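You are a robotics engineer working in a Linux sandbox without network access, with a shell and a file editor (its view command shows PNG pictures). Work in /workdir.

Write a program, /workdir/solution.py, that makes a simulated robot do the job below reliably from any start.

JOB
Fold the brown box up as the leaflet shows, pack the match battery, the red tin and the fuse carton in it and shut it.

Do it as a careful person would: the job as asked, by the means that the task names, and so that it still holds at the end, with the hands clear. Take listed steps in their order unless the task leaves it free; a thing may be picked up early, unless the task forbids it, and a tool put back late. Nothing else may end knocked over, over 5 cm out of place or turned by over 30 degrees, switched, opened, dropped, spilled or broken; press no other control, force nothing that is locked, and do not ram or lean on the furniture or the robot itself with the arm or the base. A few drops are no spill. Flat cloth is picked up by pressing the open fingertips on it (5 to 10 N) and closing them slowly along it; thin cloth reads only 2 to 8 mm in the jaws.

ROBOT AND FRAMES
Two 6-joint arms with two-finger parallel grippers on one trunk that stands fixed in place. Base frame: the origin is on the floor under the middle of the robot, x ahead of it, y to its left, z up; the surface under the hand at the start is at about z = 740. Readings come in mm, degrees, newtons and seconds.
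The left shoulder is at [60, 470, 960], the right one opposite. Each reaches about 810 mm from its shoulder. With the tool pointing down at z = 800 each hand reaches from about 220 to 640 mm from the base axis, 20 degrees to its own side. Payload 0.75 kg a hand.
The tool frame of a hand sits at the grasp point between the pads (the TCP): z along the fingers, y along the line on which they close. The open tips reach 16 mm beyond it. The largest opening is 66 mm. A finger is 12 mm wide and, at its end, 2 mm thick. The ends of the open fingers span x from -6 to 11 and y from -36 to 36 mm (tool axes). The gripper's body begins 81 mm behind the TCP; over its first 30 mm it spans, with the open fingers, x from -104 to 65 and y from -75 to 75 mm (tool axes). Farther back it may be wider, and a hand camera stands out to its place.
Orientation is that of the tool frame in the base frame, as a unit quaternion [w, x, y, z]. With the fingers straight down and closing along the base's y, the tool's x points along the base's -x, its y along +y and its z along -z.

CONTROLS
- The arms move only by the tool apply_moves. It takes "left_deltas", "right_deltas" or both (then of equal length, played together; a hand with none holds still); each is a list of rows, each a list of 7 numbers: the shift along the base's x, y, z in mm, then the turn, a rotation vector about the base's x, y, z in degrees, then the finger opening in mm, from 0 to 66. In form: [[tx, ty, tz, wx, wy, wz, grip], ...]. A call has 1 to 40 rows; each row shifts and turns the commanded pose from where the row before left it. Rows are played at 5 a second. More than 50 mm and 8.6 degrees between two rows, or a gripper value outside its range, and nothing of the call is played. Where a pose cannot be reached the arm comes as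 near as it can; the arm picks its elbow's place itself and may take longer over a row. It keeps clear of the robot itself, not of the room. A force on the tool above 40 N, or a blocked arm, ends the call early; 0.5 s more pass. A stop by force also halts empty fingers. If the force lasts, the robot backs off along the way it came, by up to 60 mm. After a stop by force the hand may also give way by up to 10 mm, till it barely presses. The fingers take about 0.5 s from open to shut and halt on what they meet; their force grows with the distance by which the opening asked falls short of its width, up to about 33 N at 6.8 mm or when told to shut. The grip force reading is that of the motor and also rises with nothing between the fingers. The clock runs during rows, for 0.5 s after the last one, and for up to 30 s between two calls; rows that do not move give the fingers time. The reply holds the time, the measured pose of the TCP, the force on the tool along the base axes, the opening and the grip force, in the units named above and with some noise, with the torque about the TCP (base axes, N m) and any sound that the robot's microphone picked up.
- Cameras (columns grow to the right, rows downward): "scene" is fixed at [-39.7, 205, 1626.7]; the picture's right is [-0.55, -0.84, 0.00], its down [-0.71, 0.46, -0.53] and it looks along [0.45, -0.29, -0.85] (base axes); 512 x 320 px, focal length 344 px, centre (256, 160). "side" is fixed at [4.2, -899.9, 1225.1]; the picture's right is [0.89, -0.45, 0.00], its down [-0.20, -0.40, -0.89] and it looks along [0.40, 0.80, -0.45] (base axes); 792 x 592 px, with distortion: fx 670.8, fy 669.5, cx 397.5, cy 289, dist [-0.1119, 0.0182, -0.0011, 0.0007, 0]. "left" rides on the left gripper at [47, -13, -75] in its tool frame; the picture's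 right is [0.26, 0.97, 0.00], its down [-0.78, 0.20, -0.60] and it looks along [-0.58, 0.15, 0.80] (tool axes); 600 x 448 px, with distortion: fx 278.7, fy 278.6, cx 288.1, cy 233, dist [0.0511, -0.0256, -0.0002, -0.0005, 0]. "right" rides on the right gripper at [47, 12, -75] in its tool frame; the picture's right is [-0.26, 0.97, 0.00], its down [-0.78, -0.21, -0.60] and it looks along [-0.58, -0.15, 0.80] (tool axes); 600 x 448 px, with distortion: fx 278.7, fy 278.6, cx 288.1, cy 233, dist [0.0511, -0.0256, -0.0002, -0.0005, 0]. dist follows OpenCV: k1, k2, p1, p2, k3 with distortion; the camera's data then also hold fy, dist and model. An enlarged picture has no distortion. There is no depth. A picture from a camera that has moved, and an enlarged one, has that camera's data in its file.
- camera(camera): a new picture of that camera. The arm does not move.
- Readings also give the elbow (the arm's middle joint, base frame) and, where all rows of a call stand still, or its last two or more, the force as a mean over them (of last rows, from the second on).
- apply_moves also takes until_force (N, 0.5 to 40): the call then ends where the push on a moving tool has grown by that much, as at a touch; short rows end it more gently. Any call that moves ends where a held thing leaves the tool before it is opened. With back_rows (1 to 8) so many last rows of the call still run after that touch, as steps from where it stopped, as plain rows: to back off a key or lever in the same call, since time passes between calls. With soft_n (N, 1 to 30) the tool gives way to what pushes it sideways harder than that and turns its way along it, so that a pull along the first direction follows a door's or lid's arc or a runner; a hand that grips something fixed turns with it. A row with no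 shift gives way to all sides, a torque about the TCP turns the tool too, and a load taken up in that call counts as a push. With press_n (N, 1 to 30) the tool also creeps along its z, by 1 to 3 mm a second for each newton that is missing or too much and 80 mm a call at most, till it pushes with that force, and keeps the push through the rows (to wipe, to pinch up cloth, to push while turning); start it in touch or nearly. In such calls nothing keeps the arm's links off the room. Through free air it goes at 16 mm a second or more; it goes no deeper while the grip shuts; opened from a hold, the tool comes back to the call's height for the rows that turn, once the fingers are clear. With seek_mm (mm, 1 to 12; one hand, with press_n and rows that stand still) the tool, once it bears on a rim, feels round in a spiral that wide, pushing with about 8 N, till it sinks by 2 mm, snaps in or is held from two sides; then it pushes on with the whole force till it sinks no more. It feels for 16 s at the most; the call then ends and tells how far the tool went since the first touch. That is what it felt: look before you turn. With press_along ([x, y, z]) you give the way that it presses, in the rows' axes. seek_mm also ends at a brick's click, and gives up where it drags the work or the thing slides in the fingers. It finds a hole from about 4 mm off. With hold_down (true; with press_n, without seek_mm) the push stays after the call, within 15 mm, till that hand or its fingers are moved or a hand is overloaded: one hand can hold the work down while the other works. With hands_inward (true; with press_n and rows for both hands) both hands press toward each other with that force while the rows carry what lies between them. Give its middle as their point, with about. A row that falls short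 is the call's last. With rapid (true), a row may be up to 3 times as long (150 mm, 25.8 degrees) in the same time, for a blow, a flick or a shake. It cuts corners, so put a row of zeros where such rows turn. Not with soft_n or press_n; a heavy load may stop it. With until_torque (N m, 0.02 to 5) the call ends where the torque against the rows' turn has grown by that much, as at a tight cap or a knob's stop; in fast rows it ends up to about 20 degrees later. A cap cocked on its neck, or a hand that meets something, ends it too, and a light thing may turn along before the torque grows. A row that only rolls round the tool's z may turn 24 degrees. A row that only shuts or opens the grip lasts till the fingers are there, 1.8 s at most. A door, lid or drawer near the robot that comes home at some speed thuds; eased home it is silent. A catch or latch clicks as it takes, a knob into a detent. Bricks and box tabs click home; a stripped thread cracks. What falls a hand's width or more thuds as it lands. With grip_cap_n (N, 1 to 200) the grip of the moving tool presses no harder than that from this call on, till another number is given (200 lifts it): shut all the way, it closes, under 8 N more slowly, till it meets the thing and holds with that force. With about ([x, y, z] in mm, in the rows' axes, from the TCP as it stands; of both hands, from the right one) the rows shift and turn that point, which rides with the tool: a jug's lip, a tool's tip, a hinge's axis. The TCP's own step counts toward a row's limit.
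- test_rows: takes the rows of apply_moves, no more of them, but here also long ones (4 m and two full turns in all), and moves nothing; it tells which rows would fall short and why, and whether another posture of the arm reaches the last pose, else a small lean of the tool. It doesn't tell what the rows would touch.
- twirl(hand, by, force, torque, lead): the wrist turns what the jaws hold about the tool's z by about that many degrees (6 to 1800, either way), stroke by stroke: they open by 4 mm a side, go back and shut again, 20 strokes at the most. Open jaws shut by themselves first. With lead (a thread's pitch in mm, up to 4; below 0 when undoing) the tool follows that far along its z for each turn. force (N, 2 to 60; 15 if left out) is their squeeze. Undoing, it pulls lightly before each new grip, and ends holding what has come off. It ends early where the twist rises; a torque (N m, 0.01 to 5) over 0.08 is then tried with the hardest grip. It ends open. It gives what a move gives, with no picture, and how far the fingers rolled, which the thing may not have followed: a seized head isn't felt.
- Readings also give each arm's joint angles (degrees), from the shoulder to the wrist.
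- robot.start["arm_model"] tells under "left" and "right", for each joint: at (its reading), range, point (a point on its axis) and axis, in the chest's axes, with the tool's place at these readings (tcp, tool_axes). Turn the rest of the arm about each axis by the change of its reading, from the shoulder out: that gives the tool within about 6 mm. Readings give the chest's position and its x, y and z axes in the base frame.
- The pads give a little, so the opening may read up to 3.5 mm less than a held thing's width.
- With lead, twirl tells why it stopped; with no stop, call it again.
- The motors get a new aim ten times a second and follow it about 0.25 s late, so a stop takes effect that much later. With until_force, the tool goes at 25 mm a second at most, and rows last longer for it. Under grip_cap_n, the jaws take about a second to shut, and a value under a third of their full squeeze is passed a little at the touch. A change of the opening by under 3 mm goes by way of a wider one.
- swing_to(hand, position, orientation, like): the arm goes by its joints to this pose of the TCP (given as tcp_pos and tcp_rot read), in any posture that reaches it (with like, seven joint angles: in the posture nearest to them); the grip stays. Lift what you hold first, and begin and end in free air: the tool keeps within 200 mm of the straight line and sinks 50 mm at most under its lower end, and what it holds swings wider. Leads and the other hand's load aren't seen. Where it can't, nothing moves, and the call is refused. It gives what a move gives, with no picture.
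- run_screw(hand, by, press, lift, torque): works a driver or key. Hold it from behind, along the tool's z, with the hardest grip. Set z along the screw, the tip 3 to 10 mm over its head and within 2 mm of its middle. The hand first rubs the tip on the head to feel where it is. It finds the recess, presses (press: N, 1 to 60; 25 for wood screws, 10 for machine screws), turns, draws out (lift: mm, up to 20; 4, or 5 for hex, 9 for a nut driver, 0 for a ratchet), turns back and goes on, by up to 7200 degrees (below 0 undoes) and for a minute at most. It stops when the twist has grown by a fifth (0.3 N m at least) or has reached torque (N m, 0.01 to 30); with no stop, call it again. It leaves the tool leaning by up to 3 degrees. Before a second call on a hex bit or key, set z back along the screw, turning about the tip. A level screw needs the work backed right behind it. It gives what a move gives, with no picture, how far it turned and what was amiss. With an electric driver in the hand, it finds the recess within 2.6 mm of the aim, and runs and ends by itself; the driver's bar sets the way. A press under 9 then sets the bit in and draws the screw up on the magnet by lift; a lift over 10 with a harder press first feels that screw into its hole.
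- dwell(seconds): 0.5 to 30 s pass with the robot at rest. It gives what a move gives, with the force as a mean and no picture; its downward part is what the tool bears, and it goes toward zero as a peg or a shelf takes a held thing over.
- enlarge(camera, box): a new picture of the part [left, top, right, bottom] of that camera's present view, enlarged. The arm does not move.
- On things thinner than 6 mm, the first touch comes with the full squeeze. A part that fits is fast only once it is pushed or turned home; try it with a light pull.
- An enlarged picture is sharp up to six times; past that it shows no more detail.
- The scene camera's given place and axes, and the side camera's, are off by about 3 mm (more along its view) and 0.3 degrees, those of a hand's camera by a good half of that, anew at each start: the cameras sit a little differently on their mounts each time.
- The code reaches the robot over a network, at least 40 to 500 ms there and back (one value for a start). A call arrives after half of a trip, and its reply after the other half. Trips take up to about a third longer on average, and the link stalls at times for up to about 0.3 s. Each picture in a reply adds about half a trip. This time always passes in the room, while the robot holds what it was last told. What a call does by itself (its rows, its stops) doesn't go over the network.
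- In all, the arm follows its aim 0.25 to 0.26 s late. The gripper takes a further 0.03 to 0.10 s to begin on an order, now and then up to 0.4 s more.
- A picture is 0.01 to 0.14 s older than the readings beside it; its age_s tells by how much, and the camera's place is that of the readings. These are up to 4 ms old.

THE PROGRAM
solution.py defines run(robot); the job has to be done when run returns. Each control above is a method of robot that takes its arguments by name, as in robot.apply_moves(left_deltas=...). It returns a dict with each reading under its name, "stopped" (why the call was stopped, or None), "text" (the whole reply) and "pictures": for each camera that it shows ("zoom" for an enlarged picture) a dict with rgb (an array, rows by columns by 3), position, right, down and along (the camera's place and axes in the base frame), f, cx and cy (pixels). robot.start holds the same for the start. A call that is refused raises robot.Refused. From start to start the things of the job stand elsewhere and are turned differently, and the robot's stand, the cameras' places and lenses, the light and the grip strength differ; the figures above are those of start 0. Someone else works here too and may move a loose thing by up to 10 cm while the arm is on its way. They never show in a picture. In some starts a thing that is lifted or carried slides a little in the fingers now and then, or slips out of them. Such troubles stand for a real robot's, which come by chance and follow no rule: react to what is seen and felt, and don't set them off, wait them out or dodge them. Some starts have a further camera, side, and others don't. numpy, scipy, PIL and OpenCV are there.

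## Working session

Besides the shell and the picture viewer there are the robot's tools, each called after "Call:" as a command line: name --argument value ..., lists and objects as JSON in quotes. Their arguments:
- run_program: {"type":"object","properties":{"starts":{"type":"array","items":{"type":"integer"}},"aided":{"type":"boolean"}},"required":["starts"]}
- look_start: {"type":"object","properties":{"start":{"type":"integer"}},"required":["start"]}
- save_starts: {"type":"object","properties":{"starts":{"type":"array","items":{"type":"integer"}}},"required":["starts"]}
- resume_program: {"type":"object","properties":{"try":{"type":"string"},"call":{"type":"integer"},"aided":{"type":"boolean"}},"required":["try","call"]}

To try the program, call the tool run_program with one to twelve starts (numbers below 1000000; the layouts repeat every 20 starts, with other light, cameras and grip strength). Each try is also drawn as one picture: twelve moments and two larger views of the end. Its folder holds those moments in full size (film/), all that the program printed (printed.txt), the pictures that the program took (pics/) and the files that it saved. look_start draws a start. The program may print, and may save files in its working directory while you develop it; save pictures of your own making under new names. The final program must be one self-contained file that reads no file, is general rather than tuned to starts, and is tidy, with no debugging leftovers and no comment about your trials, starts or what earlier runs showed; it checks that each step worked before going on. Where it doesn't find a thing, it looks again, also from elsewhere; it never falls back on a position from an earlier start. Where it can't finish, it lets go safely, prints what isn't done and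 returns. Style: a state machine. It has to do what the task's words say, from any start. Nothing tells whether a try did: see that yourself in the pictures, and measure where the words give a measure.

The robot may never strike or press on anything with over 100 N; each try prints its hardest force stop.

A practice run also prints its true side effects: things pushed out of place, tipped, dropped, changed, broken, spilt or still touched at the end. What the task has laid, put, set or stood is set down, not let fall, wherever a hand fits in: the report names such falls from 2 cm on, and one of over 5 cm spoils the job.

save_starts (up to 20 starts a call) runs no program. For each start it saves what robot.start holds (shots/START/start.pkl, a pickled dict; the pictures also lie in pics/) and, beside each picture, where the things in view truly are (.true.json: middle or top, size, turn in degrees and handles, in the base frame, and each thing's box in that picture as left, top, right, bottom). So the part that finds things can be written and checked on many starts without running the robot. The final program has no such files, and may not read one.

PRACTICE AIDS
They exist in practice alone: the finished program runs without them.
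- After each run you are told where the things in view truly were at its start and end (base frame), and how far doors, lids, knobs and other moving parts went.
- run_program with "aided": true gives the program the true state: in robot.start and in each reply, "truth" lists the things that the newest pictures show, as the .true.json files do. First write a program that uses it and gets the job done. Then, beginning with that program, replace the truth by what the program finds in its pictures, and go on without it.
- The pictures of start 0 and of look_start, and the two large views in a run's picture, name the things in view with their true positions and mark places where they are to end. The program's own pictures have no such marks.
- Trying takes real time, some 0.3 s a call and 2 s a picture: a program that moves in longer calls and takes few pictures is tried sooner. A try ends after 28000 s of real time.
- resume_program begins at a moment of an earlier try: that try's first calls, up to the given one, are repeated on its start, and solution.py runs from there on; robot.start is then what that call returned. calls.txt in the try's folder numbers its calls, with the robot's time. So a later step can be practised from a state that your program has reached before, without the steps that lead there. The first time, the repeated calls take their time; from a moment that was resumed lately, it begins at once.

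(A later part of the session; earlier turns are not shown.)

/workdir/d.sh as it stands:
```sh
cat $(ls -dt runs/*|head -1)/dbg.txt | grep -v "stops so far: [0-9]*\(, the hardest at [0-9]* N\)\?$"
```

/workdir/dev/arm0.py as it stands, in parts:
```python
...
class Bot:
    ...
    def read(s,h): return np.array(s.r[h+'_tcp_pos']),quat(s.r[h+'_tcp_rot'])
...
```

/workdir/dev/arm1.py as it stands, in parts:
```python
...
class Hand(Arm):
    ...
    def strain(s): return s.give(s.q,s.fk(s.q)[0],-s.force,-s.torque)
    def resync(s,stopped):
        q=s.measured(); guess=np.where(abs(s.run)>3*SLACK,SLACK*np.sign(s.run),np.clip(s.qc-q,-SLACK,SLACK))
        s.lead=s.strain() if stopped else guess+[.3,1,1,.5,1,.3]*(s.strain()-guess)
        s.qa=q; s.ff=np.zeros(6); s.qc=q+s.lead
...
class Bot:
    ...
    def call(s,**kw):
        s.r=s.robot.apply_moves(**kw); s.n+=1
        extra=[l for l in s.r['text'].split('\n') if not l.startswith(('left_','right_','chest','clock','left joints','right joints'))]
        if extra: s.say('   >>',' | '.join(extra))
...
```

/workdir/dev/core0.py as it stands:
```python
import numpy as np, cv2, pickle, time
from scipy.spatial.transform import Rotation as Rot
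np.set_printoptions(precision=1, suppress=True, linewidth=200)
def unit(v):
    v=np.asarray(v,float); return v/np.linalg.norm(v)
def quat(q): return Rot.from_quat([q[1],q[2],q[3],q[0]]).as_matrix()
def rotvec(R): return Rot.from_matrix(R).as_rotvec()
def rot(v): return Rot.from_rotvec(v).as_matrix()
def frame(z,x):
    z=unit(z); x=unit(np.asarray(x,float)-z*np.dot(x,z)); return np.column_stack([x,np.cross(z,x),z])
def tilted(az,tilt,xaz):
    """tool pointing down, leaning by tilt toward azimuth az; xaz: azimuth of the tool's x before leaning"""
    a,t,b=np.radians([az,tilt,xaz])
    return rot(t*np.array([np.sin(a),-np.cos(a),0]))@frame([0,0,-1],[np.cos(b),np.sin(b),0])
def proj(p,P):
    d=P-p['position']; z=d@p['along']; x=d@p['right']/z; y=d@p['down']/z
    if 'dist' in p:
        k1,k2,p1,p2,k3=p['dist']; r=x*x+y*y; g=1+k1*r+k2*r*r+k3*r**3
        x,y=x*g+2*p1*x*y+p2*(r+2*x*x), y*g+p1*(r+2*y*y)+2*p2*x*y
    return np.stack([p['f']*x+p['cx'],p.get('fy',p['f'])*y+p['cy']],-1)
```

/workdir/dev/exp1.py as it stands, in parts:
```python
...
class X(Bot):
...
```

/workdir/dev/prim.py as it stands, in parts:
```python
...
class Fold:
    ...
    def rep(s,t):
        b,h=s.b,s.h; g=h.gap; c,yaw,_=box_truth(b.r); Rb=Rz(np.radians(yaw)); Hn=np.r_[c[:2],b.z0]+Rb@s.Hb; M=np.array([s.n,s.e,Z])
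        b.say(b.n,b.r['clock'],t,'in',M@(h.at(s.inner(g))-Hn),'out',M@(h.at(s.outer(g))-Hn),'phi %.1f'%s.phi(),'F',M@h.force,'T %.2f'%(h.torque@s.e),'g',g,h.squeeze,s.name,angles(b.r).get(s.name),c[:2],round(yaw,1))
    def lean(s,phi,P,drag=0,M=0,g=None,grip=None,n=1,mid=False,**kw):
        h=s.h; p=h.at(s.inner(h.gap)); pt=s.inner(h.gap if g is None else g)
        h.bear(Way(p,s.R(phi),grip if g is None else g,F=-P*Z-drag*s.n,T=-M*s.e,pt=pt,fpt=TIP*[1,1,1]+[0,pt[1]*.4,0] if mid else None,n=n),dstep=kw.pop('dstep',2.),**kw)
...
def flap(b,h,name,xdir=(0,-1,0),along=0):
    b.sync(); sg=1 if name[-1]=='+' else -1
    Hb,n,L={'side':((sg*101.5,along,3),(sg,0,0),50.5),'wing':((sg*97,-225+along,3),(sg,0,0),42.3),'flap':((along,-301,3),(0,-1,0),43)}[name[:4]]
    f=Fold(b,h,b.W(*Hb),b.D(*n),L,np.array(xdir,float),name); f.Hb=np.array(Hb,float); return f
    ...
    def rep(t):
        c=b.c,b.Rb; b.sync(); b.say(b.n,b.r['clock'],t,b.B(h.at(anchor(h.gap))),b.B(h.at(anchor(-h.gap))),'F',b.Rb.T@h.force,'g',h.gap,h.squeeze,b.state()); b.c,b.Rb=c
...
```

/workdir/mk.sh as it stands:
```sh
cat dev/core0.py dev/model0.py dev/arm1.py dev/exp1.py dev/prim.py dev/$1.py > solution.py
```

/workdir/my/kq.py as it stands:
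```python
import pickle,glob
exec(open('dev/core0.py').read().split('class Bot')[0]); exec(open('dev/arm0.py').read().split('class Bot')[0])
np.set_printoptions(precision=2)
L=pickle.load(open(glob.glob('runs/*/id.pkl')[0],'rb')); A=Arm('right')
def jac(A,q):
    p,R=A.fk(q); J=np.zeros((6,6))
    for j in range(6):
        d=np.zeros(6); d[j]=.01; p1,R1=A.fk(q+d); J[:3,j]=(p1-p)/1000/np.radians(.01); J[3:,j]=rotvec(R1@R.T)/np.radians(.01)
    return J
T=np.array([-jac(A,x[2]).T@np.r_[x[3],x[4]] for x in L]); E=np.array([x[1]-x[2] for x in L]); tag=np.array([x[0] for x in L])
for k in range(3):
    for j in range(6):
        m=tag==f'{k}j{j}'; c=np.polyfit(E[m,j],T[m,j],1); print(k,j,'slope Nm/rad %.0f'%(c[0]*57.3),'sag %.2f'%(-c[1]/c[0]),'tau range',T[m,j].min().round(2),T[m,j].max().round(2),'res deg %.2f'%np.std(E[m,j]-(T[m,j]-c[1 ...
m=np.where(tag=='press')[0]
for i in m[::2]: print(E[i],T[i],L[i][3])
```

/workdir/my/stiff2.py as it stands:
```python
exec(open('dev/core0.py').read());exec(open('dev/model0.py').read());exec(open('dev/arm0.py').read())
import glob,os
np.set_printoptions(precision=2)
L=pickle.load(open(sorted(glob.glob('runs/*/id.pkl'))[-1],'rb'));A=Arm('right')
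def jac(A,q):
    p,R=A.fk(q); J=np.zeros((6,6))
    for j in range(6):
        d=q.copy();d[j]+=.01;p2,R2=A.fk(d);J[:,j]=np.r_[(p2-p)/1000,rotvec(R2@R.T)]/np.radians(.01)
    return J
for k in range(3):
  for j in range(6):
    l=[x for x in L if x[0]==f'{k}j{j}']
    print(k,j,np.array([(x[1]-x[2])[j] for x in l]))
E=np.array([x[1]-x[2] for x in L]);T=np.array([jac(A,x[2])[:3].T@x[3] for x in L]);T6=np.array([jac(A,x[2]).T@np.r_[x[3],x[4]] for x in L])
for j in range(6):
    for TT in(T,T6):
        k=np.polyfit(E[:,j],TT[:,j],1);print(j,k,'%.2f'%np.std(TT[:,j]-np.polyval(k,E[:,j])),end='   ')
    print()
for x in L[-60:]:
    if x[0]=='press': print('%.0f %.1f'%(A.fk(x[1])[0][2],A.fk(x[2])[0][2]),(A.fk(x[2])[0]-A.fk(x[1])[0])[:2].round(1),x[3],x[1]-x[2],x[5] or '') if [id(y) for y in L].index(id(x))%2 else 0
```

```bash
cd /workdir; cat dev/arm0.py | sed -n 20,86p; cat my/stiff3.py my/kq2.py | head -80; ls runs/030_start15; head -30 runs/030_start15/calls.txt
```

```text
        if near is not None:
            q2=q*[1,1,1,1,-1,1]+[0,0,0,180,0,180]
            for x in(q,q2): x[[3,5]]=near[[3,5]]+(x[[3,5]]-near[[3,5]]+180)%360-180
            if abs(q2-near).sum()<abs(q-near).sum(): q=q2
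        return q
TIP=np.array([2.5,0,16.])
SLACK=np.array([.13,.65,.42,.2,.25,.23])
class Bot:
    def __init__(s,robot,offs=None):
        s.robot=robot; s.r=robot.start; s.log=[]; s.arm={h:Arm(h) for h in('left','right')}; s.out=open('dbg.txt','w')
        for h in offs or {}: s.arm[h].off=np.array(offs[h])
        s.qc={h:s.q(h) for h in s.arm}; s.dir={h:np.zeros(6) for h in s.arm}; s.grip={h:min(66,s.r[h+'_finger_gap']) for h in s.arm}
        s.aim={h:s.pose(h) for h in s.arm}; s.n=0
    def say(s,*a): print(*a,file=s.out,flush=True)
    def read(s,h): return np.array(s.r[h+'_tcp_pos']),quat(s.r[h+'_tcp_rot'])
    def q(s,h):
        q0=np.array(s.r[h+'_joint angles'])[JOINTS]; return q0
    def pose(s,h):
        A=s.arm[h]; q=s.q(h); p0,R0=A.fk(q); p1,R1=A.fk(q+A.off); p,R=s.read(h); return p+p1-p0,R1@R0.T@R
    def at(s,h,pt): p,R=s.pose(h); return p+R@pt
    def force(s,h): return np.array(s.r[h+'_force'])
    def rows(s,h,way,pt,step,dstep,free,comp):
        A=s.arm[h]; p0,R0=s.pose(h) if free else s.aim[h]; q=A.ik(p0,R0,s.q(h)+A.off)
        if q is None: q=s.q(h)+A.off
        p0=p0+R0@pt; rows=[]; lead=s.qc[h]-(q-A.off); cp,cR=A.fk(s.qc[h]); run=np.zeros(6)
        for w in way:
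            p,R=np.asarray(w[0],float),(s.aim[h][1] if w[1] is None else w[1])
            if len(w)>2 and w[2] is not None: s.grip[h]=w[2]
            v=rotvec(R@R0.T); n=int(max(1,np.ceil(np.linalg.norm(p-p0)/step),np.ceil(np.degrees(np.linalg.norm(v))/dstep)))
            for i in range(1,n+1):
                Ri=rot(v*i/n)@R0; pi=p0+(p-p0)*i/n-Ri@pt; qn=A.ik(pi,Ri,q)
                assert qn is not None,('reach',h,pi)
                d=qn-q; q=qn; run=np.where(run*d<0,d,run+d)
                if comp: lead=np.clip(lead+d*8,-np.maximum(SLACK,-lead),np.maximum(SLACK,lead))
                if np.any(q-A.off<RANGE[:,0]) or np.any(q-A.off>RANGE[:,1]): s.say('RANGE',h,q)
                s.qc[h]=q-A.off+lead
                np_,nR=A.fk(s.qc[h]); dp=np_-cp; dw=np.degrees(rotvec(nR@cR.T)); k=int(max(1,np.ceil(np.linalg.norm(dp)/49),np.ceil(np.linalg.norm(dw)/8.5))); rows+=[[*map(float,dp/k),*map(float,dw/k),float(s.grip[h])]]*k; cp,cR=np_,nR
            p0,R0=p,R; s.aim[h]=(p0-R0@pt,R0)
        s.dir[h]=np.where(abs(run)>3*SLACK,np.sign(run),0); return rows
    def path(s,h,way,pt=TIP,step=30,dstep=6,free=True,comp=True,**kw):
        rows=s.rows(h,way,np.asarray(pt,float),step,dstep,free,comp)
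        for i in range(0,len(rows),40):
            s.call(**{h+'_deltas':rows[i:i+40]},**kw)
            if s.r['stopped']: break
        A=s.arm[h]; q=A.ik(*s.read(h),s.q(h)); q=s.q(h) if q is None else q
        if s.r['stopped'] or 'press_n' in kw: s.qc[h]=q; s.aim[h]=s.pose(h)
        elif free: s.qc[h]=np.where(s.dir[h]!=0,q+SLACK*s.dir[h],np.clip(s.qc[h],q-SLACK,q+SLACK))
        return s.r
    def call(s,**kw):
        s.r=s.robot.apply_moves(**kw); s.n+=1
        extra=[l for l in s.r['text'].split('\n') if not l.startswith(('left_','right_','chest','clock','left joints','right joints'))]
        if extra: s.say('   >>',' | '.join(extra))
    def raw(s,h,d,n=1,w=(0,0,0),grip=None,**kw):
        if grip is not None: s.grip[h]=grip
        s.call(**{h+'_deltas':[[*map(float,np.array(d)/n),*map(float,np.array(w)/n),float(s.grip[h])]]*n},**kw); s.qc[h]=s.q(h); s.aim[h]=s.pose(h)
    def go(s,h,p,R=None,grip=None,**kw): return s.path(h,[(p,R,grip)],**kw)
    def fine(s,h,p,R=None,grip=None,pt=TIP,tol=1.2,**kw):
        for i in range(4):
            s.go(h,p,R,grip,pt=pt,**kw); e=s.at(h,pt)-p
            if np.linalg.norm(e)<tol: break
        s.say('     fine',i+1,e)
    def shot(s,cam):
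        r=s.robot.camera(camera=cam); s.n+=1; s.log.append(dict(cam=cam,reading={k:v for k,v in s.r.items() if k not in('pictures','text')},reply=r)); return r
    def zoom(s,P,cam='side',w=110):
        x,y=proj(PICS[cam],np.asarray(P,float)); s.n+=1
        return s.robot.enlarge(camera=cam,box=[int(x-w),int(y-w*.75),int(x+w),int(y+w*.75)])
    def save(s): pickle.dump(dict(start=s.robot.start,log=s.log),open('log.pkl','wb'))
exec(open('my/stiff2.py').read().split('for k in range(3)')[0])
idx=[i for i,x in enumerate(L) if x[0] in('rand','to') and i>0]
rows=[];ys=[]
def tau(q):
    p,R,e,w=A.chain(q); ms=[(.8,(A.sh+e)/2,1),(.75,(e+w)/2,2),(.9,p-R[:,2]*125-R[:,0]*10,5)]
    a=np.radians(q);R1=Rz(a[0]);R3=R1@Ry(a[1]+a[2]);ax=[[0,0,1],R1[:,1],R1[:,1],R3[:,2],(R3@Rz(a[3]))[:,1],R[:,2]];pt=[A.sh,A.sh,e,w,w,w]
    return np.array([sum(m*9.81*np.dot(np.cross((c-pt[j])/1000,[0,0,-1]),ax[j]) for m,c,k in ms if j<=k) for j in range(6)])
for i in idx:
    x=L[i]; p,R=A.fk(x[1]); p0,R0=A.fk(L[i-1][1])
    qb=A.ik(p+unit(p0-p)*8,rot(rotvec(R0@R.T)*8/np.linalg.norm(p0-p))@R,x[1]); d=x[1]-qb
    J=jac(A,x[2]); Ji=np.linalg.inv(J)*np.r_[[.001]*3,[np.pi/180]*3]*180/np.pi
    RR=np.eye(6);RR[3:,3:]=R
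    M=np.hstack([Ji@RR,np.diag(np.tanh(d/.15)),np.diag(tau(x[2]))[:,1:5],np.eye(6)])
    rows.append(M);ys.append(x[1]-x[2])
Mx=np.vstack(rows);y=np.concatenate(ys)
for name,cols in(('cart+b',range(12)),('cart+b+g',range(16)),('b+g+const',range(6,22)),('all',range(22))):
    cols=list(cols);s=np.linalg.lstsq(np.vstack([Mx[:,cols],.02*np.eye(len(cols))]),np.r_[y,np.zeros(len(cols))],rcond=None)[0];r=(y-Mx[:,cols]@s).reshape(-1,6);print(name,s,'rms',r.std(0))
    if name=='cart+b+g': print(r[::5])
exec(open('my/kq.py').read().split("L=pickle")[0]); A=Arm('right')
exec('def jac'+open('my/kq.py').read().split('def jac')[1].split('T=np.array')[0])
import os
L=pickle.load(open(sorted(glob.glob('runs/*/id.pkl'))[-1],'rb'))
T=np.array([-jac(A,x[3]).T@np.r_[x[5],x[6]] for x in L]); E=np.array([x[2]-x[3] for x in L]); K=np.array([x[0] for x in L])
for k in range(3):
    m=K==k; print(k,'q',L[np.where(m)[0][0]][3].round(0))
    for j in range(6):
        c=np.polyfit(E[m,j],T[m,j],1); c2=np.polyfit(T[m,j],E[m,j],1); print('  ',j,'K %.0f..%.0f'%(c[0]*57.3,57.3/c2[0]),'E0 %.2f'%(c2[1]),'tau',T[m,j].min().round(2),T[m,j].max().round(2),'res Nm %.2f'%np.std(T[m,j]-np.polyval(c,E[m,j])))
for x,e,t in list(zip(L,E,T))[:36]: print(x[1],e,t,A.fk(x[3])[0].round(1),x[5])
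calls.txt
dbg.txt
film
film.png
pics
printed.txt
solution.py
1 1.4 s apply_moves
2 3.1 s apply_moves
3 4.1 s apply_moves
4 4.9 s apply_moves
5 5.8 s apply_moves
6 6.6 s apply_moves
7 7.8 s apply_moves
8 11.2 s apply_moves
9 12.5 s apply_moves
10 16.6 s apply_moves
11 16.7 s test_rows
12 16.9 s test_rows
13 17.0 s test_rows
14 17.1 s test_rows
15 17.2 s test_rows
16 17.3 s test_rows
17 17.5 s test_rows
18 17.6 s test_rows
19 17.7 s test_rows
20 17.8 s test_rows
21 17.9 s test_rows
22 18.1 s test_rows
23 18.2 s test_rows
24 18.3 s test_rows
25 18.4 s test_rows
26 18.5 s test_rows
27 18.7 s test_rows
28 18.8 s test_rows
29 18.9 s test_rows
30 19.0 s test_rows
```

```bash
cd /workdir; cat my/cal2.py; cat my/lay.py; python3 my/lay.py; cat sheet.py
```

```text
import sys
exec(open('dev/core0.py').read());exec(open('dev/model0.py').read())
from scipy.optimize import least_squares
J=[0,1,3,4,5,6]
def fk(m,q):
    R=np.eye(3);t=np.zeros(3);ax=[];pt=[]
    for j,a in zip(J,q):
        A=unit(m['axis'][j]);P=np.array(m['point'][j])+[0,0,960]
        ax.append(R@A);pt.append(R@P+t)
        r=rot(A*np.radians(a-m['at'][j])); t=t+R@(P-r@P); R=R@r
    return R@(np.array(m['tcp'])+[0,0,960])+t,R@np.array(m['tool_axes']).T,np.array(ax),np.array(pt)
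for run in ('004_start18','004_start15'):
  M,D=pickle.load(open(f'my/cal_{run}.pkl','rb'))
  for h in('right','left'):
    d=[x for x in D if x['h']==h and x['sd'][:3].max()<5.5 and x['e']<.2]
    rows=[];ys=[];ws=[]
    for x in d:
        q=np.array(x['reading'][h+'_joint angles'])[J]; p,R,ax,pt=fk(M[h],q)
        x['fk']=np.r_[p-x['reading'][h+'_tcp_pos'],np.degrees(rotvec(R@quat(x['reading'][h+'_tcp_rot']).T))]
        Jm=np.vstack([np.cross(ax,p-pt).T*np.pi/180,ax.T])
        masses=[(.8,(pt[1]+pt[2])/2,1),(.75,(pt[2]+pt[4])/2,2),(.9,p-R[:,2]*125-R[:,0]*10,5)]
        tau=np.array([sum(m*9.81*np.dot(np.cross((c-pt[j])/1000,[0,0,-1]),ax[j]) for m,c,k in masses if j<=k) for j in range(6)])
        x['J']=Jm;x['tau']=tau
        x['y']=np.r_[x['dt'],np.degrees(x['x'][3:])]
    print(run,h,len(d),'fk err',np.abs([x['fk'] for x in d]).max(0))
    for name,f in(('off',lambda x:x['J']),('off+grav',lambda x:np.hstack([x['J'],x['J']*x['tau']])[:,[0,1,2,3,4,5,7,8,9,10]]),('off+grav+base',lambda x:np.hstack([x['J'],(x['J']*x['tau'])[:,1:5],np.eye(6)[:,:3]]))):
        w=np.array([1,1,1,3,3,3.])
        A=np.vstack([f(x)*w[:,None] for x in d]);y=np.concatenate([x['y']*w for x in d])
        s=np.linalg.lstsq(np.vstack([A,.3*np.eye(A.shape[1])]),np.r_[y,np.zeros(A.shape[1])],rcond=None)[0]
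        r=((y-A@s).reshape(-1,6)/w)
        with np.printoptions(precision=2): print('  ',name,s,'rms',r.std(0))
    print('   cmd-meas',np.mean([x['cmd'][0]-x['reading'][h+'_tcp_pos'] for x in d],0),np.std([x['cmd'][0]-x['reading'][h+'_tcp_pos'] for x in d],0))
import sys,json,glob
exec(open('dev/core0.py').read())
ims=[]
for k in range(20):
    S=pickle.load(open(f'shots/{k}/start.pkl','rb')); p=S['pictures']['scene']
    xs=np.arange(900,50,-2.5); ys=np.arange(600,-700,-2.5); X,Y=np.meshgrid(xs,ys,indexing='ij')
    uv=proj(p,np.stack([X,Y,0*X+740],-1)).astype('f4')
    im=cv2.remap(p['rgb'][...,::-1].copy(),uv[...,0],uv[...,1],cv2.INTER_LINEAR)
    for x in range(100,900,100): cv2.line(im,(0,int((900-x)/2.5)),(520,int((900-x)/2.5)),(255,255,255) if x==500 else (90,90,90),1)
    for y in range(-600,600,200): cv2.line(im,(int((600-y)/2.5),0),(int((600-y)/2.5),340),(255,255,255) if y==0 else (90,90,90),1)
    cv2.putText(im,str(k),(4,24),0,.9,(0,0,255),2); ims.append(cv2.resize(im,None,fx=.85,fy=.85,interpolation=cv2.INTER_AREA))
    T={}
    for f in glob.glob(f'shots/{k}/pics/*.true.json'):
        d=json.load(open(f)); d=d if isinstance(d,list) else d.get('things',d)
        for t in d: T[t['name']]=t
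    print(k,'side' in S['pictures'],*[f"{n[:7]}({T[n]['centre'][0]:.0f},{T[n]['centre'][1]:.0f},{T[n].get('yaw',0):.0f})" for n in('brown box','match battery','red tin','fuse carton') if n in T],[n for n in T if not n.startswith(('brown','match b','red tin','fuse c'))])
cv2.imwrite('my/a.png',np.vstack([np.hstack(ims[i:i+4]) for i in range(0,20,4)]))
0 True brown b(327,-145,159) match b(519,178,97) red tin(451,98,135) fuse ca(327,149,-114) []
1 True brown b(462,-164,178) match b(319,148,-50) red tin(488,269,-146) fuse ca(520,76,-30) []
2 True brown b(322,-166,169) match b(558,130,-164) red tin(435,80,169) fuse ca(427,231,-15) []
3 True brown b(385,-55,163) match b(336,195,171) red tin(445,331,-166) fuse ca(617,95,-134) []
4 True brown b(363,-121,158) match b(261,126,-57) red tin(470,124,22) fuse ca(563,92,99) []
5 True brown b(286,-191,-164) match b(261,189,19) red tin(385,86,-81) fuse ca(470,131,71) []
6 True brown b(337,-123,159) match b(333,186,7) red tin(429,151,-1) fuse ca(506,171,-179) []
7 True brown b(311,-202,-174) match b(366,228,105) red tin(369,91,26) fuse ca(461,89,-163) []
8 True brown b(348,-199,160) match b(484,245,120) red tin(374,103,156) fuse ca(557,69,-101) ['leaflet']
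9 True brown b(422,-148,149) match b(602,150,8) red tin(600,40,56) fuse ca(468,115,-58) []
10 True brown b(350,-61,-161) match b(272,212,-79) red tin(384,270,26) fuse ca(525,226,-41) []
11 True brown b(363,-181,-177) match b(284,152,46) red tin(423,96,8) fuse ca(409,205,145) []
12 True brown b(329,-128,164) match b(487,190,143) red tin(362,131,22) fuse ca(583,68,-135) []
13 True brown b(311,-270,-180) match b(381,145,28) red tin(346,19,-180) fuse ca(515,-48,100) ['leaflet']
14 True brown b(288,-121,166) match b(254,297,-5) red tin(275,155,15) fuse ca(390,178,43) ['leaflet']
15 True brown b(316,-6,174) match b(346,224,-81) red tin(516,372,127) fuse ca(517,255,170) []
16 True brown b(486,-243,-180) match b(323,105,88) red tin(508,18,37) fuse ca(536,133,169) []
17 True brown b(431,-230,159) match b(319,161,-108) red tin(365,40,-36) fuse ca(468,88,-73) []
18 True brown b(356,-1,179) match b(269,285,-75) red tin(438,291,45) fuse ca(584,311,-160) []
19 True brown b(361,-204,159) match b(320,86,-1) red tin(470,134,169) fuse ca(525,46,128) []
import sys,glob,cv2,numpy as np,os
cv2.imwrite("my/a.png",np.zeros((8,8,3),"u1"))
run=sorted(glob.glob('runs/*'),key=os.path.getmtime)[-1] if sys.argv[1]=='last' else 'runs/'+sys.argv[1]
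pats=sys.argv[2].split(','); cols=int(sys.argv[3]) if len(sys.argv)>3 else 3; w=int(sys.argv[4]) if len(sys.argv)>4 else 500
f=sorted(set(x for p in pats for x in glob.glob(f'{run}/pics/*{p}*.png')))
if len(sys.argv)>5: f=eval('f['+sys.argv[5]+']')
ims=[]
for x in f:
    i=cv2.resize(cv2.imread(x),(w,int(w*.745)),interpolation=cv2.INTER_AREA); cv2.putText(i,os.path.basename(x)[:-4],(4,14),0,.5,(255,0,0),1); ims.append(i)
while len(ims)%cols: ims.append(0*ims[0])
cv2.imwrite('my/a.png',np.vstack([np.hstack(ims[i:i+cols]) for i in range(0,len(ims),cols)]))
```

```bash
cd /workdir; tail -14 runs/030_start15/dbg.txt | cut -c1-420; cat dev/e9.py; for r in 021 022 026 029; do echo == $r; grep -v "^   >> *force stops so far: [0-9]*\(, the hardest at [0-9]* N\)\?$" runs/${r}_start15/dbg.txt | cut -c1-230 | tail -14; done
```

```text
-350 -105 776 right hand would fall short: row 4, 5, 6, 7, 8, 9, 10, 11, 12, 13, 14, 15, 16, 17, 18, 19, 20, 21 (row 4: the arm would meet the r
-350 0 746 right hand would fall short: row 12, 13, 14, 15, 16, 17, 18, 19, 20, 21 (row 12: the arm would meet the robot's body; short by 4.0
-350 0 756 right hand would fall short: row 12, 13, 14, 15, 16, 17, 18, 19, 20, 21 (row 12: the arm would meet the robot's body; short by 4.0
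-350 0 776 right hand would fall short: row 13, 14, 15, 16, 17, 18, 19, 20, 21 (row 13: the arm would meet the robot's body; short by 7.0 mm 
-350 -180 746 right hand would fall short: row 4, 5, 6, 7, 8, 9, 10, 11, 12, 13, 14, 15, 16, 17, 18, 19, 20, 21 (row 4: the arm would meet the r
-350 -180 756 right hand would fall short: row 11, 12, 13, 14, 15, 16, 17, 18, 19, 20, 21 (row 11: the arm would meet the robot's body; short by
-350 -180 776 right hand would fall short: row 11, 12, 13, 14, 15, 16, 17, 18, 19, 20, 21 (row 11: the arm would meet the robot's body; short by
     fine 4 [4.4 2.9 5.5]
17 27.1 press in [-6.7 -2.7 -0.2] out [56.2 -2.8 -3.4] phi -2.9 F [-7.4 -7.6 20.4] T -0.64 g 60.9 0.1 side+ 0.1 [322. -64.] -8.0
18 28.0 level 0.34 in [-6.3 -2.7 -0.4] out [56.2 -2.9 -3.4] phi -2.8 F [ 0.8 -0.4 23.7] T 0.25 g 60.5 0.1 side+ 0.1 [322. -64.] -8.0
19 29.3 close in [-6.2 -2.8 -0.7] out [49.4 -2.7 -3.4] phi -2.8 F [-1.1  1.5 32.7] T 0.95 g 53.7 13.1 side+ 0.2 [323. -64.] -8.0
20 31.1 roll in [-6.4 -2.7 -0.3] out [49.  -2.5  3.2] phi 3.6 F [ 5.8  0.1 28. ] T 0.95 g 53.5 11.4 side+ 7.1 [323. -64.] -8.0
21 34.0 roll in [-6.5 -2.7 -0. ] out [47.  -2.6 12.7] phi 13.4 F [12.6  4.3 23.4] T 0.74 g 53.0 17.7 side+ 17.5 [323. -64.] -8.0
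22 36.5 roll in [ 0.2 -2.9 -0.2] out [13.8 -2.6  5. ] phi 21.1 F [ 3.9  1.9 19.7] T 0.01 g 12.6 0.1 side+ 3.0 [311. -55.] -6.0
def run(robot):
    b=X(robot,15); W=b.W; DN=[0,0,-1]
    def RR(t): return b.Rb@tilted(0,t,-90)
    R=RR(-3); V=0
    def tips():
        g=b.r['right_finger_gap']; return b.B(b.at('right',b.finger(R,(-1,0,0),g))),b.B(b.at('right',b.finger(R,(1,0,0),g)))
    FI=b.finger(R,(-1,0,0)); FO=b.finger(R,(1,0,0))
    def rep(t):
        b.sync(); i,o=tips(); a=angles(b.r); z=b.Rb.T@b.pose('right')[1][:,2]
        b.say(b.n,b.r['clock'],t,'in %.1f %.1f %.2f'%tuple(i),'out %.1f %.1f %.2f'%tuple(o),'phi %.1f'%np.degrees(np.arctan2(z[0],-z[2])),'F',b.Rb.T@b.force('right'),'Tv %.2f'%(b.Rb.T@b.r['right_torque'])[1],'g',b.r['right_finger_gap'],b.r['right_gripper_force'],' '.join(f'{k}:{v}' for k,v in a.items() if abs(v)>.5),b.c[:2],box_truth(b.r)[2]); return i[2]-o[2]
    def roll(a,n=2,f=25,sh=0,**kw):
        g=b.r['right_finger_gap']; ab=b.pose('right')[1]@b.finger(R,(-1,0,0),g)
        b.raw('right',b.D(-sh,0,0),n,w=b.D(0,-a,0),about=[float(x) for x in ab],press_n=f,press_along=DN,**kw)
    b.grip['right']=0; b.raw('right',[0,0,0],40,press_n=20,press_along=DN); rep('held')
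    b.raw('right',b.D(6,0,14),3,grip=66,grip_cap_n=200); rep('open')
    b.raw('right',b.D(0,0,12),2); b.path('right',[(W(115,V,70),RR(20))]); rep('up')
    def on(t,s): t=np.radians(t); return W(101.5+s*np.cos(t),V,1.5+s*np.sin(t))
    for top,hold in((70,0),(90,0),(90,20),(110,0),(130,0),(145,0),(145,20)):
        th=angles(b.r)['side+']; p=min(0,th-50)
        b.go('right',W(150,V,65),RR(p),44); b.fine('right',W(146,V,14) if th<35 else on(th,36)+b.D(4,0,-4)); rep('straddle')
        b.path('right',[(on(th,36)+b.D(0,0,0),None,36),(on(70+p,24),None,24),(on(90+p,16),None,0),(on(90+p,14),None,0),(on(90+p,14),None,0)]); rep('pinch')
        b.path('right',[(on(t,11),RR(t-90),0) for t in np.linspace(90+p,top,8)]); rep('bend')
        if hold: b.r=robot.dwell(seconds=hold); rep('held')
        else: b.zoom(W(110,V,40),w=80)
        b.path('right',[(on(top,20),None,10),(on((top+90)/2,25),RR((top-90)/2),25),(W(118,V,30),RR(0),50),(W(125,V,40),RR(0),66),(W(125,V,70),RR(0),66)]); rep('rest')
        b.r=robot.dwell(seconds=5); rep('rest5')
== 021
     fine 3 [-0.  -0.8 -0.6]
8 dragged [ 22.2 -16.2  33.1] F [ 1.8  3.6 -4.7] gap 65.8 0.0  | [ 329. -156.  741.] -5.0 0
     fine 4 [-0.4 -2.3 -2.5]
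14 20.7 down in 90.7 -0.1 4.11 out 156.4 0.2 1.05 phi -2.7 F [1.7 1.8 3.2] Tv 0.09 g 65.8 0.1  [ 329. -156.] 0
15 23.4 press in 90.8 1.2 0.70 out 156.5 1.8 -2.16 phi -2.5 F [-5.3 -5.6 21. ] Tv 0.79 g 65.8 0.0  [ 330. -156.] 0
16 24.4 level 1.15 in 91.1 0.3 0.75 out 156.7 0.9 -2.20 phi -2.6 F [-10.6  -9.7  22.3] Tv -0.05 g 65.7 0.1  [ 330. -155.] 0
17 25.4 level -0.07 in 91.1 0.5 0.65 out 156.8 0.9 -2.31 phi -2.6 F [-8.5 -6.9 25.2] Tv 0.28 g 65.7 0.1  [ 330. -155.] 0
18 31.2 close in 90.7 1.3 0.92 out 150.6 1.8 -1.79 phi -2.6 F [-6.6 -6.6 23.8] Tv 0.89 g 60.0 12.2  [ 333. -155.] 0
19 33.1 roll in 91.0 0.8 0.66 out 150.7 1.4 2.53 phi 1.8 F [-0.6 -1.7 25.4] Tv 1.19 g 59.7 11.8 side+:5.5 [ 333. -154.] 0
20 34.7 roll in 91.0 0.7 0.90 out 150.1 1.2 8.97 phi 7.8 F [-0.5 -1.5 27.4] Tv 1.25 g 59.6 10.1 side+:12.6 [ 333. -154.] 0
21 36.3 roll in 91.3 0.9 1.03 out 148.4 1.5 14.61 phi 13.4 F [-0.2 -3.5 28.9] Tv 1.25 g 58.7 11.7 side+:19.3 [ 333. -154.] 0
22 38.4 roll in 91.1 1.3 1.21 out 114.6 1.6 9.28 phi 18.9 F [-2.4 -2.1 20.6] Tv 0.30 g 24.9 0.0 side+:3.4 [ 339. -152.] 0
== 022
0 31.2 start in 90.7 1.5 0.72 out 150.6 2.0 -1.99 phi -2.6 F [-6.1 -5.8 25.5] Tv 0.94 g 60.0 12.6  [ 333. -155.] 0
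2 32.9 roll in 91.1 1.0 0.64 out 151.3 1.6 1.17 phi 0.5 F [-3.4 -4.3 29.1] Tv 1.33 g 60.2 12.2 side+:3.9 [ 333. -154.] 0
3 34.1 roll in 91.4 1.2 0.76 out 150.9 1.7 4.81 phi 3.9 F [-2.7 -2.7 27.7] Tv 1.26 g 59.6 11.3 side+:7.9 [ 333. -154.] 0
4 35.3 roll in 91.6 1.3 0.75 out 150.7 2.1 7.88 phi 6.9 F [-3.  -2.9 27.5] Tv 1.35 g 59.5 11.0 side+:11.5 [ 333. -154.] 0
5 37.2 roll in 90.7 1.4 1.03 out 149.2 2.2 11.15 phi 9.8 F [-2.2 -1.8 26.6] Tv 1.27 g 59.4 12.4 side+:15.1 [ 334. -154.] 0
7 38.9 roll in 90.7 1.5 1.00 out 148.0 2.2 14.63 phi 13.4 F [-2.  -2.5 28.6] Tv 1.26 g 58.9 11.3 side+:19.3 [ 334. -154.] 0
8 41.0 roll in 90.6 0.7 1.11 out 127.7 1.1 12.03 phi 16.4 F [-4.6 -2.7 21.9] Tv 0.50 g 38.7 0.0 side+:4.2 [ 340. -152.] 0
== 026
65 111.3 back in 149.8 -1.9 3.1 out 149.8 -1.9 3.1 phi 18.0 F [-3.5 -5.3  7.1] Tv -0.07 g 0.0 25.4 bear+:0.8 fear+:0.8 | [ 275. -139.  742.] -8.0 0
66 112.6 open in 153.9 0.4 8.0 out 172.9 0.2 14.3 phi 18.2 F [-1.5 -1.4 -2.3] Tv -0.01 g 20.0 0.2 fear+:0.8 bear+:0.8 | [ 272. -138.  742.] -8.0 0
67 114.0 rest in 153.8 0.0 78.4 out 173.8 -0.2 78.4 phi 0.0 F [-0.2  0.1 -3.8] Tv -0.09 g 20.0 0.0 fear+:0.8 bear+:0.8 | [ 272. -138.  742.] -8.0 0
     fine 4 [1.7 2.8 0.2]
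72 118.9 above in 94.9 2.8 8.6 out 157.3 3.0 6.2 phi -2.2 F [ 4.8  5.5 -2.3] Tv 0.11 g 62.4 0.1 fear+:0.8 bear+:0.8 | [ 272. -138.  742.] -8.0 0
73 120.3 press in 92.2 -0.5 3.0 out 154.7 0.0 0.7 phi -2.1 F [ 2.8  4.1 13.9] Tv 0.66 g 62.5 0.9 fear+:0.8 bear+:0.8 | [ 272. -138.  741.] -8.0 0
74 121.8 close in 147.9 -0.9 2.9 out 147.9 -0.9 2.9 phi -1.4 F [ 2.2 -0.1 14.8] Tv 0.01 g 0.0 22.4 fear+:1.1 bear+:0.8 | [ 253. -141.  741.] -7.0 0
75 124.6 roll in 147.7 -0.6 3.0 out 147.7 -0.6 3.0 phi 12.9 F [5.1 6.8 1.5] Tv -0.00 g 0.0 22.7 fear+:1.1 bear+:0.7 | [ 253. -141.  742.] -7.0 0
76 127.0 roll in 147.5 -1.3 3.5 out 147.5 -1.3 3.5 phi 25.9 F [0.7 3.3 6.5] Tv -0.05 g 0.0 22.7 fear+:1.1 bear+:0.7 | [ 252. -141.  741.] -7.0 0
77 129.5 roll in 147.3 -1.2 3.2 out 147.3 -1.2 3.2 phi 38.9 F [-0.3  1.   8.5] Tv 0.05 g 0.0 22.5 fear+:1.1 bear+:0.7 | [ 252. -141.  741.] -7.0 0
78 131.9 roll in 147.8 -0.2 8.6 out 147.8 -0.2 8.6 phi 52.5 F [-3.8 -4.5 21.9] Tv 2.37 g 0.0 22.5 fear+:1.1 bear+:0.7 | [ 252. -141.  741.] -7.0 0
80 134.3 back in 149.6 -1.3 3.4 out 149.6 -1.3 3.4 phi 22.3 F [-0.4 -1.1  0.4] Tv -0.06 g 0.0 22.8 fear+:1.1 bear+:0.7 | [ 252. -141.  742.] -7.0 0
81 135.7 open in 151.4 -1.4 6.0 out 170.2 -1.6 13.6 phi 22.0 F [-1.2 -1.9 -3.3] Tv -0.06 g 20.3 0.1 fear+:1.0 bear+:0.8 | [ 249. -141.  742.] -7.0 0
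82 137.1 rest in 149.9 -0.1 77.4 out 170.2 -0.4 77.5 phi 0.0 F [-0.1  0.8 -4.3] Tv -0.12 g 20.3 0.1 fear+:1.0 bear+:0.8 | [ 249. -141.  742.] -7.0 0
== 029
rest est 0.0
59 96.6 reseat in [ 14.5 -21.8   4.1] out [ 81.3 -21.4   1. ] phi -2.7 F [0.1 2.4 0.4] T -0.08 g 64.9 0.1 side- -0.0 [ 399. -114.] -17.0
60 98.0 close in [ 21.9 -22.1   0.8] out [ 58.7 -22.2  -1. ] phi -2.8 F [0.6 6.8 4. ] T 0.07 g 34.9 0.7 side- -0.0 [ 395. -112.] -16.0
61 100.0 roll in [ 23.2 -18.2   1.6] out [ 25.2 -18.2   1.9] phi 8.4 F [2.4 7.4 1.2] T 0.14 g 0.0 9.8 side- -0.0 [ 397. -113.] -16.0
rest est 0.0
64 103.1 reseat in [ 22.  -29.9   5.3] out [ 88.8 -29.3   2. ] phi -2.8 F [1.4 5.1 2.7] T -0.07 g 64.8 0.0 side- 0.0 [ 410. -114.] -18.0
65 104.4 close in [ 31.6 -29.2   0.5] out [ 68.8 -29.2  -0.9] phi -2.2 F [0.4 4.2 4.2] T -0.06 g 35.2 0.0 side- -0.0 [ 407. -112.] -17.0
66 106.5 roll in [ 35.  -27.8   0.5] out [ 37.  -27.8   0.7] phi 8.0 F [3.5 7.3 4.6] T 0.08 g 0.0 22.7 side- -0.0 [ 406. -112.] -17.0
rest est 0.0
69 109.6 reseat in [ 31.9 -34.3   4.8] out [ 98.5 -33.9   1.6] phi -2.7 F [0.9 6.2 1.7] T -0.07 g 64.6 0.1 side- -0.0 [ 419. -108.] -19.0
70 110.9 close in [ 34.9 -33.3   0.7] out [ 81.4 -33.3  -1.5] phi -2.7 F [1.  5.2 5.8] T 0.13 g 44.6 0.3 side- -0.0 [ 415. -105.] -19.0
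71 112.9 roll in [ 34.9 -32.4   0.2] out [ 37.2 -32.4   0.5] phi 8.7 F [3.5 8.7 6. ] T 0.02 g 0.3 22.7 side- -0.0 [ 407. -101.] -18.0
rest est 0.0
74 116.0 reseat in [ 28.5 -39.6   2.3] out [ 95.3 -39.3  -1. ] phi -2.8 F [1.1 7.5 2.9] T -0.03 g 64.8 0.1 side- -0.0 [422. -96.] -19.0
```

```bash
cd /workdir; python3 - <<'E'
import re
s=open('dev/arm1.py').read()
s=s.replace("""        s.lead=s.strain() if stopped else guess+[.3,1,1,.5,1,.3]*(s.strain()-guess)""","""        s.lead=s.strain() if stopped else guess""")
s=s.replace("""if not l.startswith(('left_','right_','chest','clock','left joints','right joints'))]""","""if not l.startswith(('left_','right_','chest','clock','left joints','right joints','force stops so far'))]""")
open('dev/arm1.py','w').write(s)
E
echo 'cat $(ls -dt runs/*|head -1)/dbg.txt | cut -c1-260' > d.sh
cat > dev/e15.py <<'E'
def run(robot):
    b=X(robot,15); h=b.R; h.grip=0
    f=flap(b,h,'side+'); f.rep('start')
    b.call(right_deltas=[[0.]*7]*2); f.rep('still')
    b.call(right_deltas=[[0.]*7]*2,grip_cap_n=22); f.rep('cap again')
    if h.gap<40: return
    for t in(15,17,19,21,23,26,30,35,40,45):
        f.lean(t,25,drag=9,M=.4,dstep=1); f.rep('roll')
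        if h.gap<35: break
E
sh mk.sh e15; grep -n "" runs/030_start15/calls.txt | tail -8
```

```text
39:39 25.1 s apply_moves
40:40 26.3 s apply_moves
41:41 27.1 s apply_moves
42:42 28.0 s apply_moves
43:43 29.3 s apply_moves
44:44 31.1 s apply_moves
45:45 34.0 s apply_moves
46:46 36.5 s apply_moves
```

Call:
resume_program --try "030_start15" --call 45 --aided true

```text
start 15: the program ran to its end; ended at 39 s after 4 calls; force stops 0; side effects: spares box is still touched; spares box left side is still touched; picture: runs/031_start15/film.png
truly, at the start (base frame, mm): brown box middle [316.0, -6.0, 741.0], turned 174.0 degrees; match battery middle [346.0, 224.0, 749.0], turned -81.0 degrees; brown box inside top [316.0, -8.0, 743.0], turned 174.0 degrees; red tin middle [516.0, 372.0, 751.0], turned 127.0 degrees; fuse carton middle [517.0, 255.0, 750.0], turned 170.0 degrees; brown box right side middle [189.0, 7.0, 741.0], turned to 0.0 degrees (shut 90.0, open 0.0); brown box front wall middle [327.0, 106.0, 741.0], turned to -0.0 degrees (shut 90.0, open 0.0); brown box back wall middle [304.0, -118.0, 741.0], turned to -0.0 degrees (shut 90.0, open 0.0); brown box wall top middle [330.0, 134.0, 741.0], turned to -0.0 degrees (shut 90.0, open 0.0); brown box right front ear middle [201.0, 119.0, 741.0], turned to -0.0 degrees (shut 90.0, open 0.0); brown box right back ear middle [178.0, -104.0, 741.0], turned to 0.0 degrees (shut 90.0, open 0.0); brown box left side middle [442.0, -19.0, 741.0], turned to 0.0 degrees (shut 90.0, open 0.0); brown box inner wall middle [333.0, 163.0, 741.0], turned to -0.0 degrees (shut 90.0, open 0.0); brown box left front ear middle [453.0, 93.0, 741.0], turned to -0.0 degrees (shut 90.0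, open 0.0); brown box left back ear middle [431.0, -130.0, 741.0], turned to 0.0 degrees (shut 90.0, open 0.0); brown box lid middle [294.0, -224.0, 741.0], turned to 0.0 degrees (shut 90.0, open 0.0)
truly, at the end (base frame, mm): brown box middle [323.0, -60.0, 741.0], turned 173.0 degrees; match battery middle [346.0, 224.0, 749.0], turned -81.0 degrees; brown box inside top [323.0, -62.0, 743.0], turned 173.0 degrees; red tin middle [516.0, 372.0, 751.0], turned 127.0 degrees; fuse carton middle [517.0, 255.0, 750.0], turned 170.0 degrees; brown box left side middle [449.0, -77.0, 744.0], turned to 4.8 degrees (shut 90.0, open 0.0); brown box left back ear middle [435.0, -187.0, 744.0], turned to 0.1 degrees (shut 90.0, open 0.0); brown box left front ear middle [464.0, 35.0, 744.0], turned to -0.0 degrees (shut 90.0, open 0.0); brown box back wall middle [309.0, -171.0, 741.0], turned to 0.1 degrees (shut 90.0, open 0.0); brown box front wall middle [338.0, 51.0, 742.0], turned to 0.1 degrees (shut 90.0, open 0.0); brown box wall top middle [342.0, 80.0, 742.0], turned to -0.0 degrees (shut 90.0, open 0.0); brown box inner wall middle [345.0, 108.0, 742.0], turned to -0.1 degrees (shut 90.0, open 0.0); brown box left lid wing middle [410.0, -296.0, 742.0], turned to 0.3 degrees (shut 90.0, open 0.0); brown box right side middle [197.0, -44.0, 742.0], turned to 0.0 degrees (shut 90.0, open 0.0); brown box lid middle [295.0, -277.0, 742.0], turned to -0.1 degrees (shut 90.0, open 0.0); brown box right back ear middle [183.0, -154.0, 742.0], turned to 0.1 degrees (shut 90.0, open 0.0)
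truly, parts that move: brown box right side turns from 90 (shut) to 0 (open) degrees: 0 at the start, 0 to 0.1 on the way, 0 at the end; brown box front wall turns from 90 (shut) to 0 (open) degrees: -0 at the start, -0 to 0.1 on the way, 0.1 at the end; brown box back wall turns from 90 (shut) to 0 (open) degrees: -0 at the start, -0 to 0.1 on the way, 0.1 at the end; brown box wall top turns from 90 (shut) to 0 (open) degrees: -0 at the start, -0 to -0 on the way, -0 at the end; brown box right front ear turns from 90 (shut) to 0 (open) degrees: -0 at the start, -0 to -0 on the way, 0 at the end; brown box right back ear turns from 90 (shut) to 0 (open) degrees: 0 at the start, 0 to 0.1 on the way, 0.1 at the end; brown box left side turns from 90 (shut) to 0 (open) degrees: 0 at the start, 0 to 19.4 on the way, 4.8 at the end; brown box inner wall turns from 90 (shut) to 0 (open) degrees: -0 at the start, -0.1 to -0 on the way, -0.1 at the end
```

```bash
cd /workdir; sh d.sh
```

```text
0 34.0 start in [-6.3 -2.6 -0.3] out [46.9 -2.5 12.3] phi 13.4 F [13.   3.6 24.1] T 0.77 g 52.7 17.9 side+ 17.5 [323. -64.] -8.0
1 35.0 still in [-6.4 -2.6 -0.4] out [46.8 -2.6 12.4] phi 13.5 F [11.5  3.8 24. ] T 0.74 g 52.7 17.8 side+ 17.6 [323. -64.] -8.0
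2 36.0 cap again in [-6.5 -2.6 -0.4] out [46.7 -2.6 12.4] phi 13.5 F [ 9.9  0.4 24.3] T 0.64 g 52.7 17.8 side+ 17.6 [323. -64.] -8.0
3 37.1 roll in [-6.9 -2.6 -0.2] out [45.8 -2.6 14.1] phi 15.2 F [ 8.5 -1.4 26.1] T 0.76 g 52.6 17.1 side+ 19.4 [323. -64.] -8.0
4 39.4 roll in [-2.  -3.6 -0.6] out [-0.1 -3.5  0. ] phi 16.2 F [ 1.4 -3.6 20.4] T -0.00 g 0.0 0.1 side+ 4.8 [323. -60.] -7.0
```

```bash
cd /workdir; cat > dev/e15.py <<'E'
def run(robot):
    b=X(robot,15); h=b.R; h.grip=0
    f=flap(b,h,'side+'); f.rep('start')
    f.lean(13.4,25,drag=2,M=.4,dstep=1); f.rep('roll')
    for cap in(19,17,15,13,11,9,7,5):
        b.call(right_deltas=[[0.]*7]*3,grip_cap_n=cap); f.rep('cap %d'%cap)
        if h.gap<40: return
E
sh mk.sh e15
```

```text
(no output)
```

Call:
resume_program --try "030_start15" --call 45 --aided true

```text
start 15: the program ran to its end; ended at 37 s after 2 calls; force stops 0; side effects: spares box is still touched; picture: runs/032_start15/film.png
truly, at the start (base frame, mm): brown box middle [316.0, -6.0, 741.0], turned 174.0 degrees; match battery middle [346.0, 224.0, 749.0], turned -81.0 degrees; brown box inside top [316.0, -8.0, 743.0], turned 174.0 degrees; red tin middle [516.0, 372.0, 751.0], turned 127.0 degrees; fuse carton middle [517.0, 255.0, 750.0], turned 170.0 degrees; brown box right side middle [189.0, 7.0, 741.0], turned to 0.0 degrees (shut 90.0, open 0.0); brown box front wall middle [327.0, 106.0, 741.0], turned to -0.0 degrees (shut 90.0, open 0.0); brown box back wall middle [304.0, -118.0, 741.0], turned to -0.0 degrees (shut 90.0, open 0.0); brown box wall top middle [330.0, 134.0, 741.0], turned to -0.0 degrees (shut 90.0, open 0.0); brown box right front ear middle [201.0, 119.0, 741.0], turned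 to -0.0 degrees (shut 90.0, open 0.0); brown box right back ear middle [178.0, -104.0, 741.0], turned to 0.0 degrees (shut 90.0, open 0.0); brown box left side middle [442.0, -19.0, 741.0], turned to 0.0 degrees (shut 90.0, open 0.0); brown box inner wall middle [333.0, 163.0, 741.0], turned to -0.0 degrees (shut 90.0, open 0.0); brown box left front ear middle [453.0, 93.0, 741.0], turned to -0.0 degrees (shut 90.0, open 0.0); brown box left back ear middle [431.0, -130.0, 741.0], turned to 0.0 degrees (shut 90.0, open 0.0); brown box lid middle [294.0, -224.0, 741.0], turned to 0.0 degrees (shut 90.0, open 0.0)
truly, at the end (base frame, mm): brown box middle [334.0, -61.0, 741.0], turned 172.0 degrees; match battery middle [346.0, 224.0, 749.0], turned -81.0 degrees; brown box inside top [334.0, -63.0, 743.0], turned 172.0 degrees; red tin middle [516.0, 372.0, 751.0], turned 127.0 degrees; fuse carton middle [517.0, 255.0, 750.0], turned 170.0 degrees; brown box left side middle [460.0, -79.0, 742.0], turned to 2.0 degrees (shut 90.0, open 0.0); brown box left back ear middle [445.0, -190.0, 742.0], turned to 0.1 degrees (shut 90.0, open 0.0); brown box left front ear middle [476.0, 33.0, 742.0], turned to -0.0 degrees (shut 90.0, open 0.0); brown box back wall middle [319.0, -173.0, 741.0], turned to 0.1 degrees (shut 90.0, open 0.0); brown box front wall middle [350.0, 50.0, 742.0], turned to 0.0 degrees (shut 90.0, open 0.0); brown box wall top middle [354.0, 78.0, 742.0], turned to 0.0 degrees (shut 90.0, open 0.0); brown box inner wall middle [357.0, 106.0, 742.0], turned to 0.0 degrees (shut 90.0, open 0.0); brown box left lid wing middle [420.0, -298.0, 742.0], turned to 0.1 degrees (shut 90.0, open 0.0); brown box right side middle [208.0, -44.0, 742.0],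 turned to 0.1 degrees (shut 90.0, open 0.0); brown box lid middle [304.0, -279.0, 742.0], turned to -0.1 degrees (shut 90.0, open 0.0); brown box right back ear middle [193.0, -155.0, 742.0], turned to 0.1 degrees (shut 90.0, open 0.0)
truly, parts that move: brown box right side turns from 90 (shut) to 0 (open) degrees: 0 at the start, 0 to 0.1 on the way, 0.1 at the end; brown box front wall turns from 90 (shut) to 0 (open) degrees: -0 at the start, -0 to -0 on the way, 0 at the end; brown box back wall turns from 90 (shut) to 0 (open) degrees: -0 at the start, -0 to 0.1 on the way, 0.1 at the end; brown box wall top turns from 90 (shut) to 0 (open) degrees: -0 at the start, -0 to -0 on the way, 0 at the end; brown box right front ear turns from 90 (shut) to 0 (open) degrees: -0 at the start, -0 to -0 on the way, -0 at the end; brown box right back ear turns from 90 (shut) to 0 (open) degrees: 0 at the start, 0 to 0.1 on the way, 0.1 at the end; brown box left side turns from 90 (shut) to 0 (open) degrees: 0 at the start, 0 to 17.5 on the way, 2 at the end; brown box inner wall turns from 90 (shut) to 0 (open) degrees: -0 at the start, -0 to -0 on the way, 0 at the end
```

```bash
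cd /workdir; sh d.sh
```

```text
0 34.0 start in [-6.3 -2.6 -0.3] out [46.9 -2.5 12.3] phi 13.4 F [13.   3.6 24.1] T 0.77 g 52.7 17.9 side+ 17.5 [323. -64.] -8.0
1 35.5 roll in [-3.9 -3.  -0.3] out [15.  -2.2  4.6] phi 14.4 F [-5.9 -4.4 20.8] T 0.37 g 17.6 0.2 side+ 2.0 [329. -62.] -8.0
2 36.8 cap 19 in [-3.9 -3.1 -0.6] out [-1.9 -3.  -0.1] phi 14.3 F [-1.1  0.2 17.6] T 0.10 g 0.0 25.8 side+ 2.0 [334. -61.] -8.0
```

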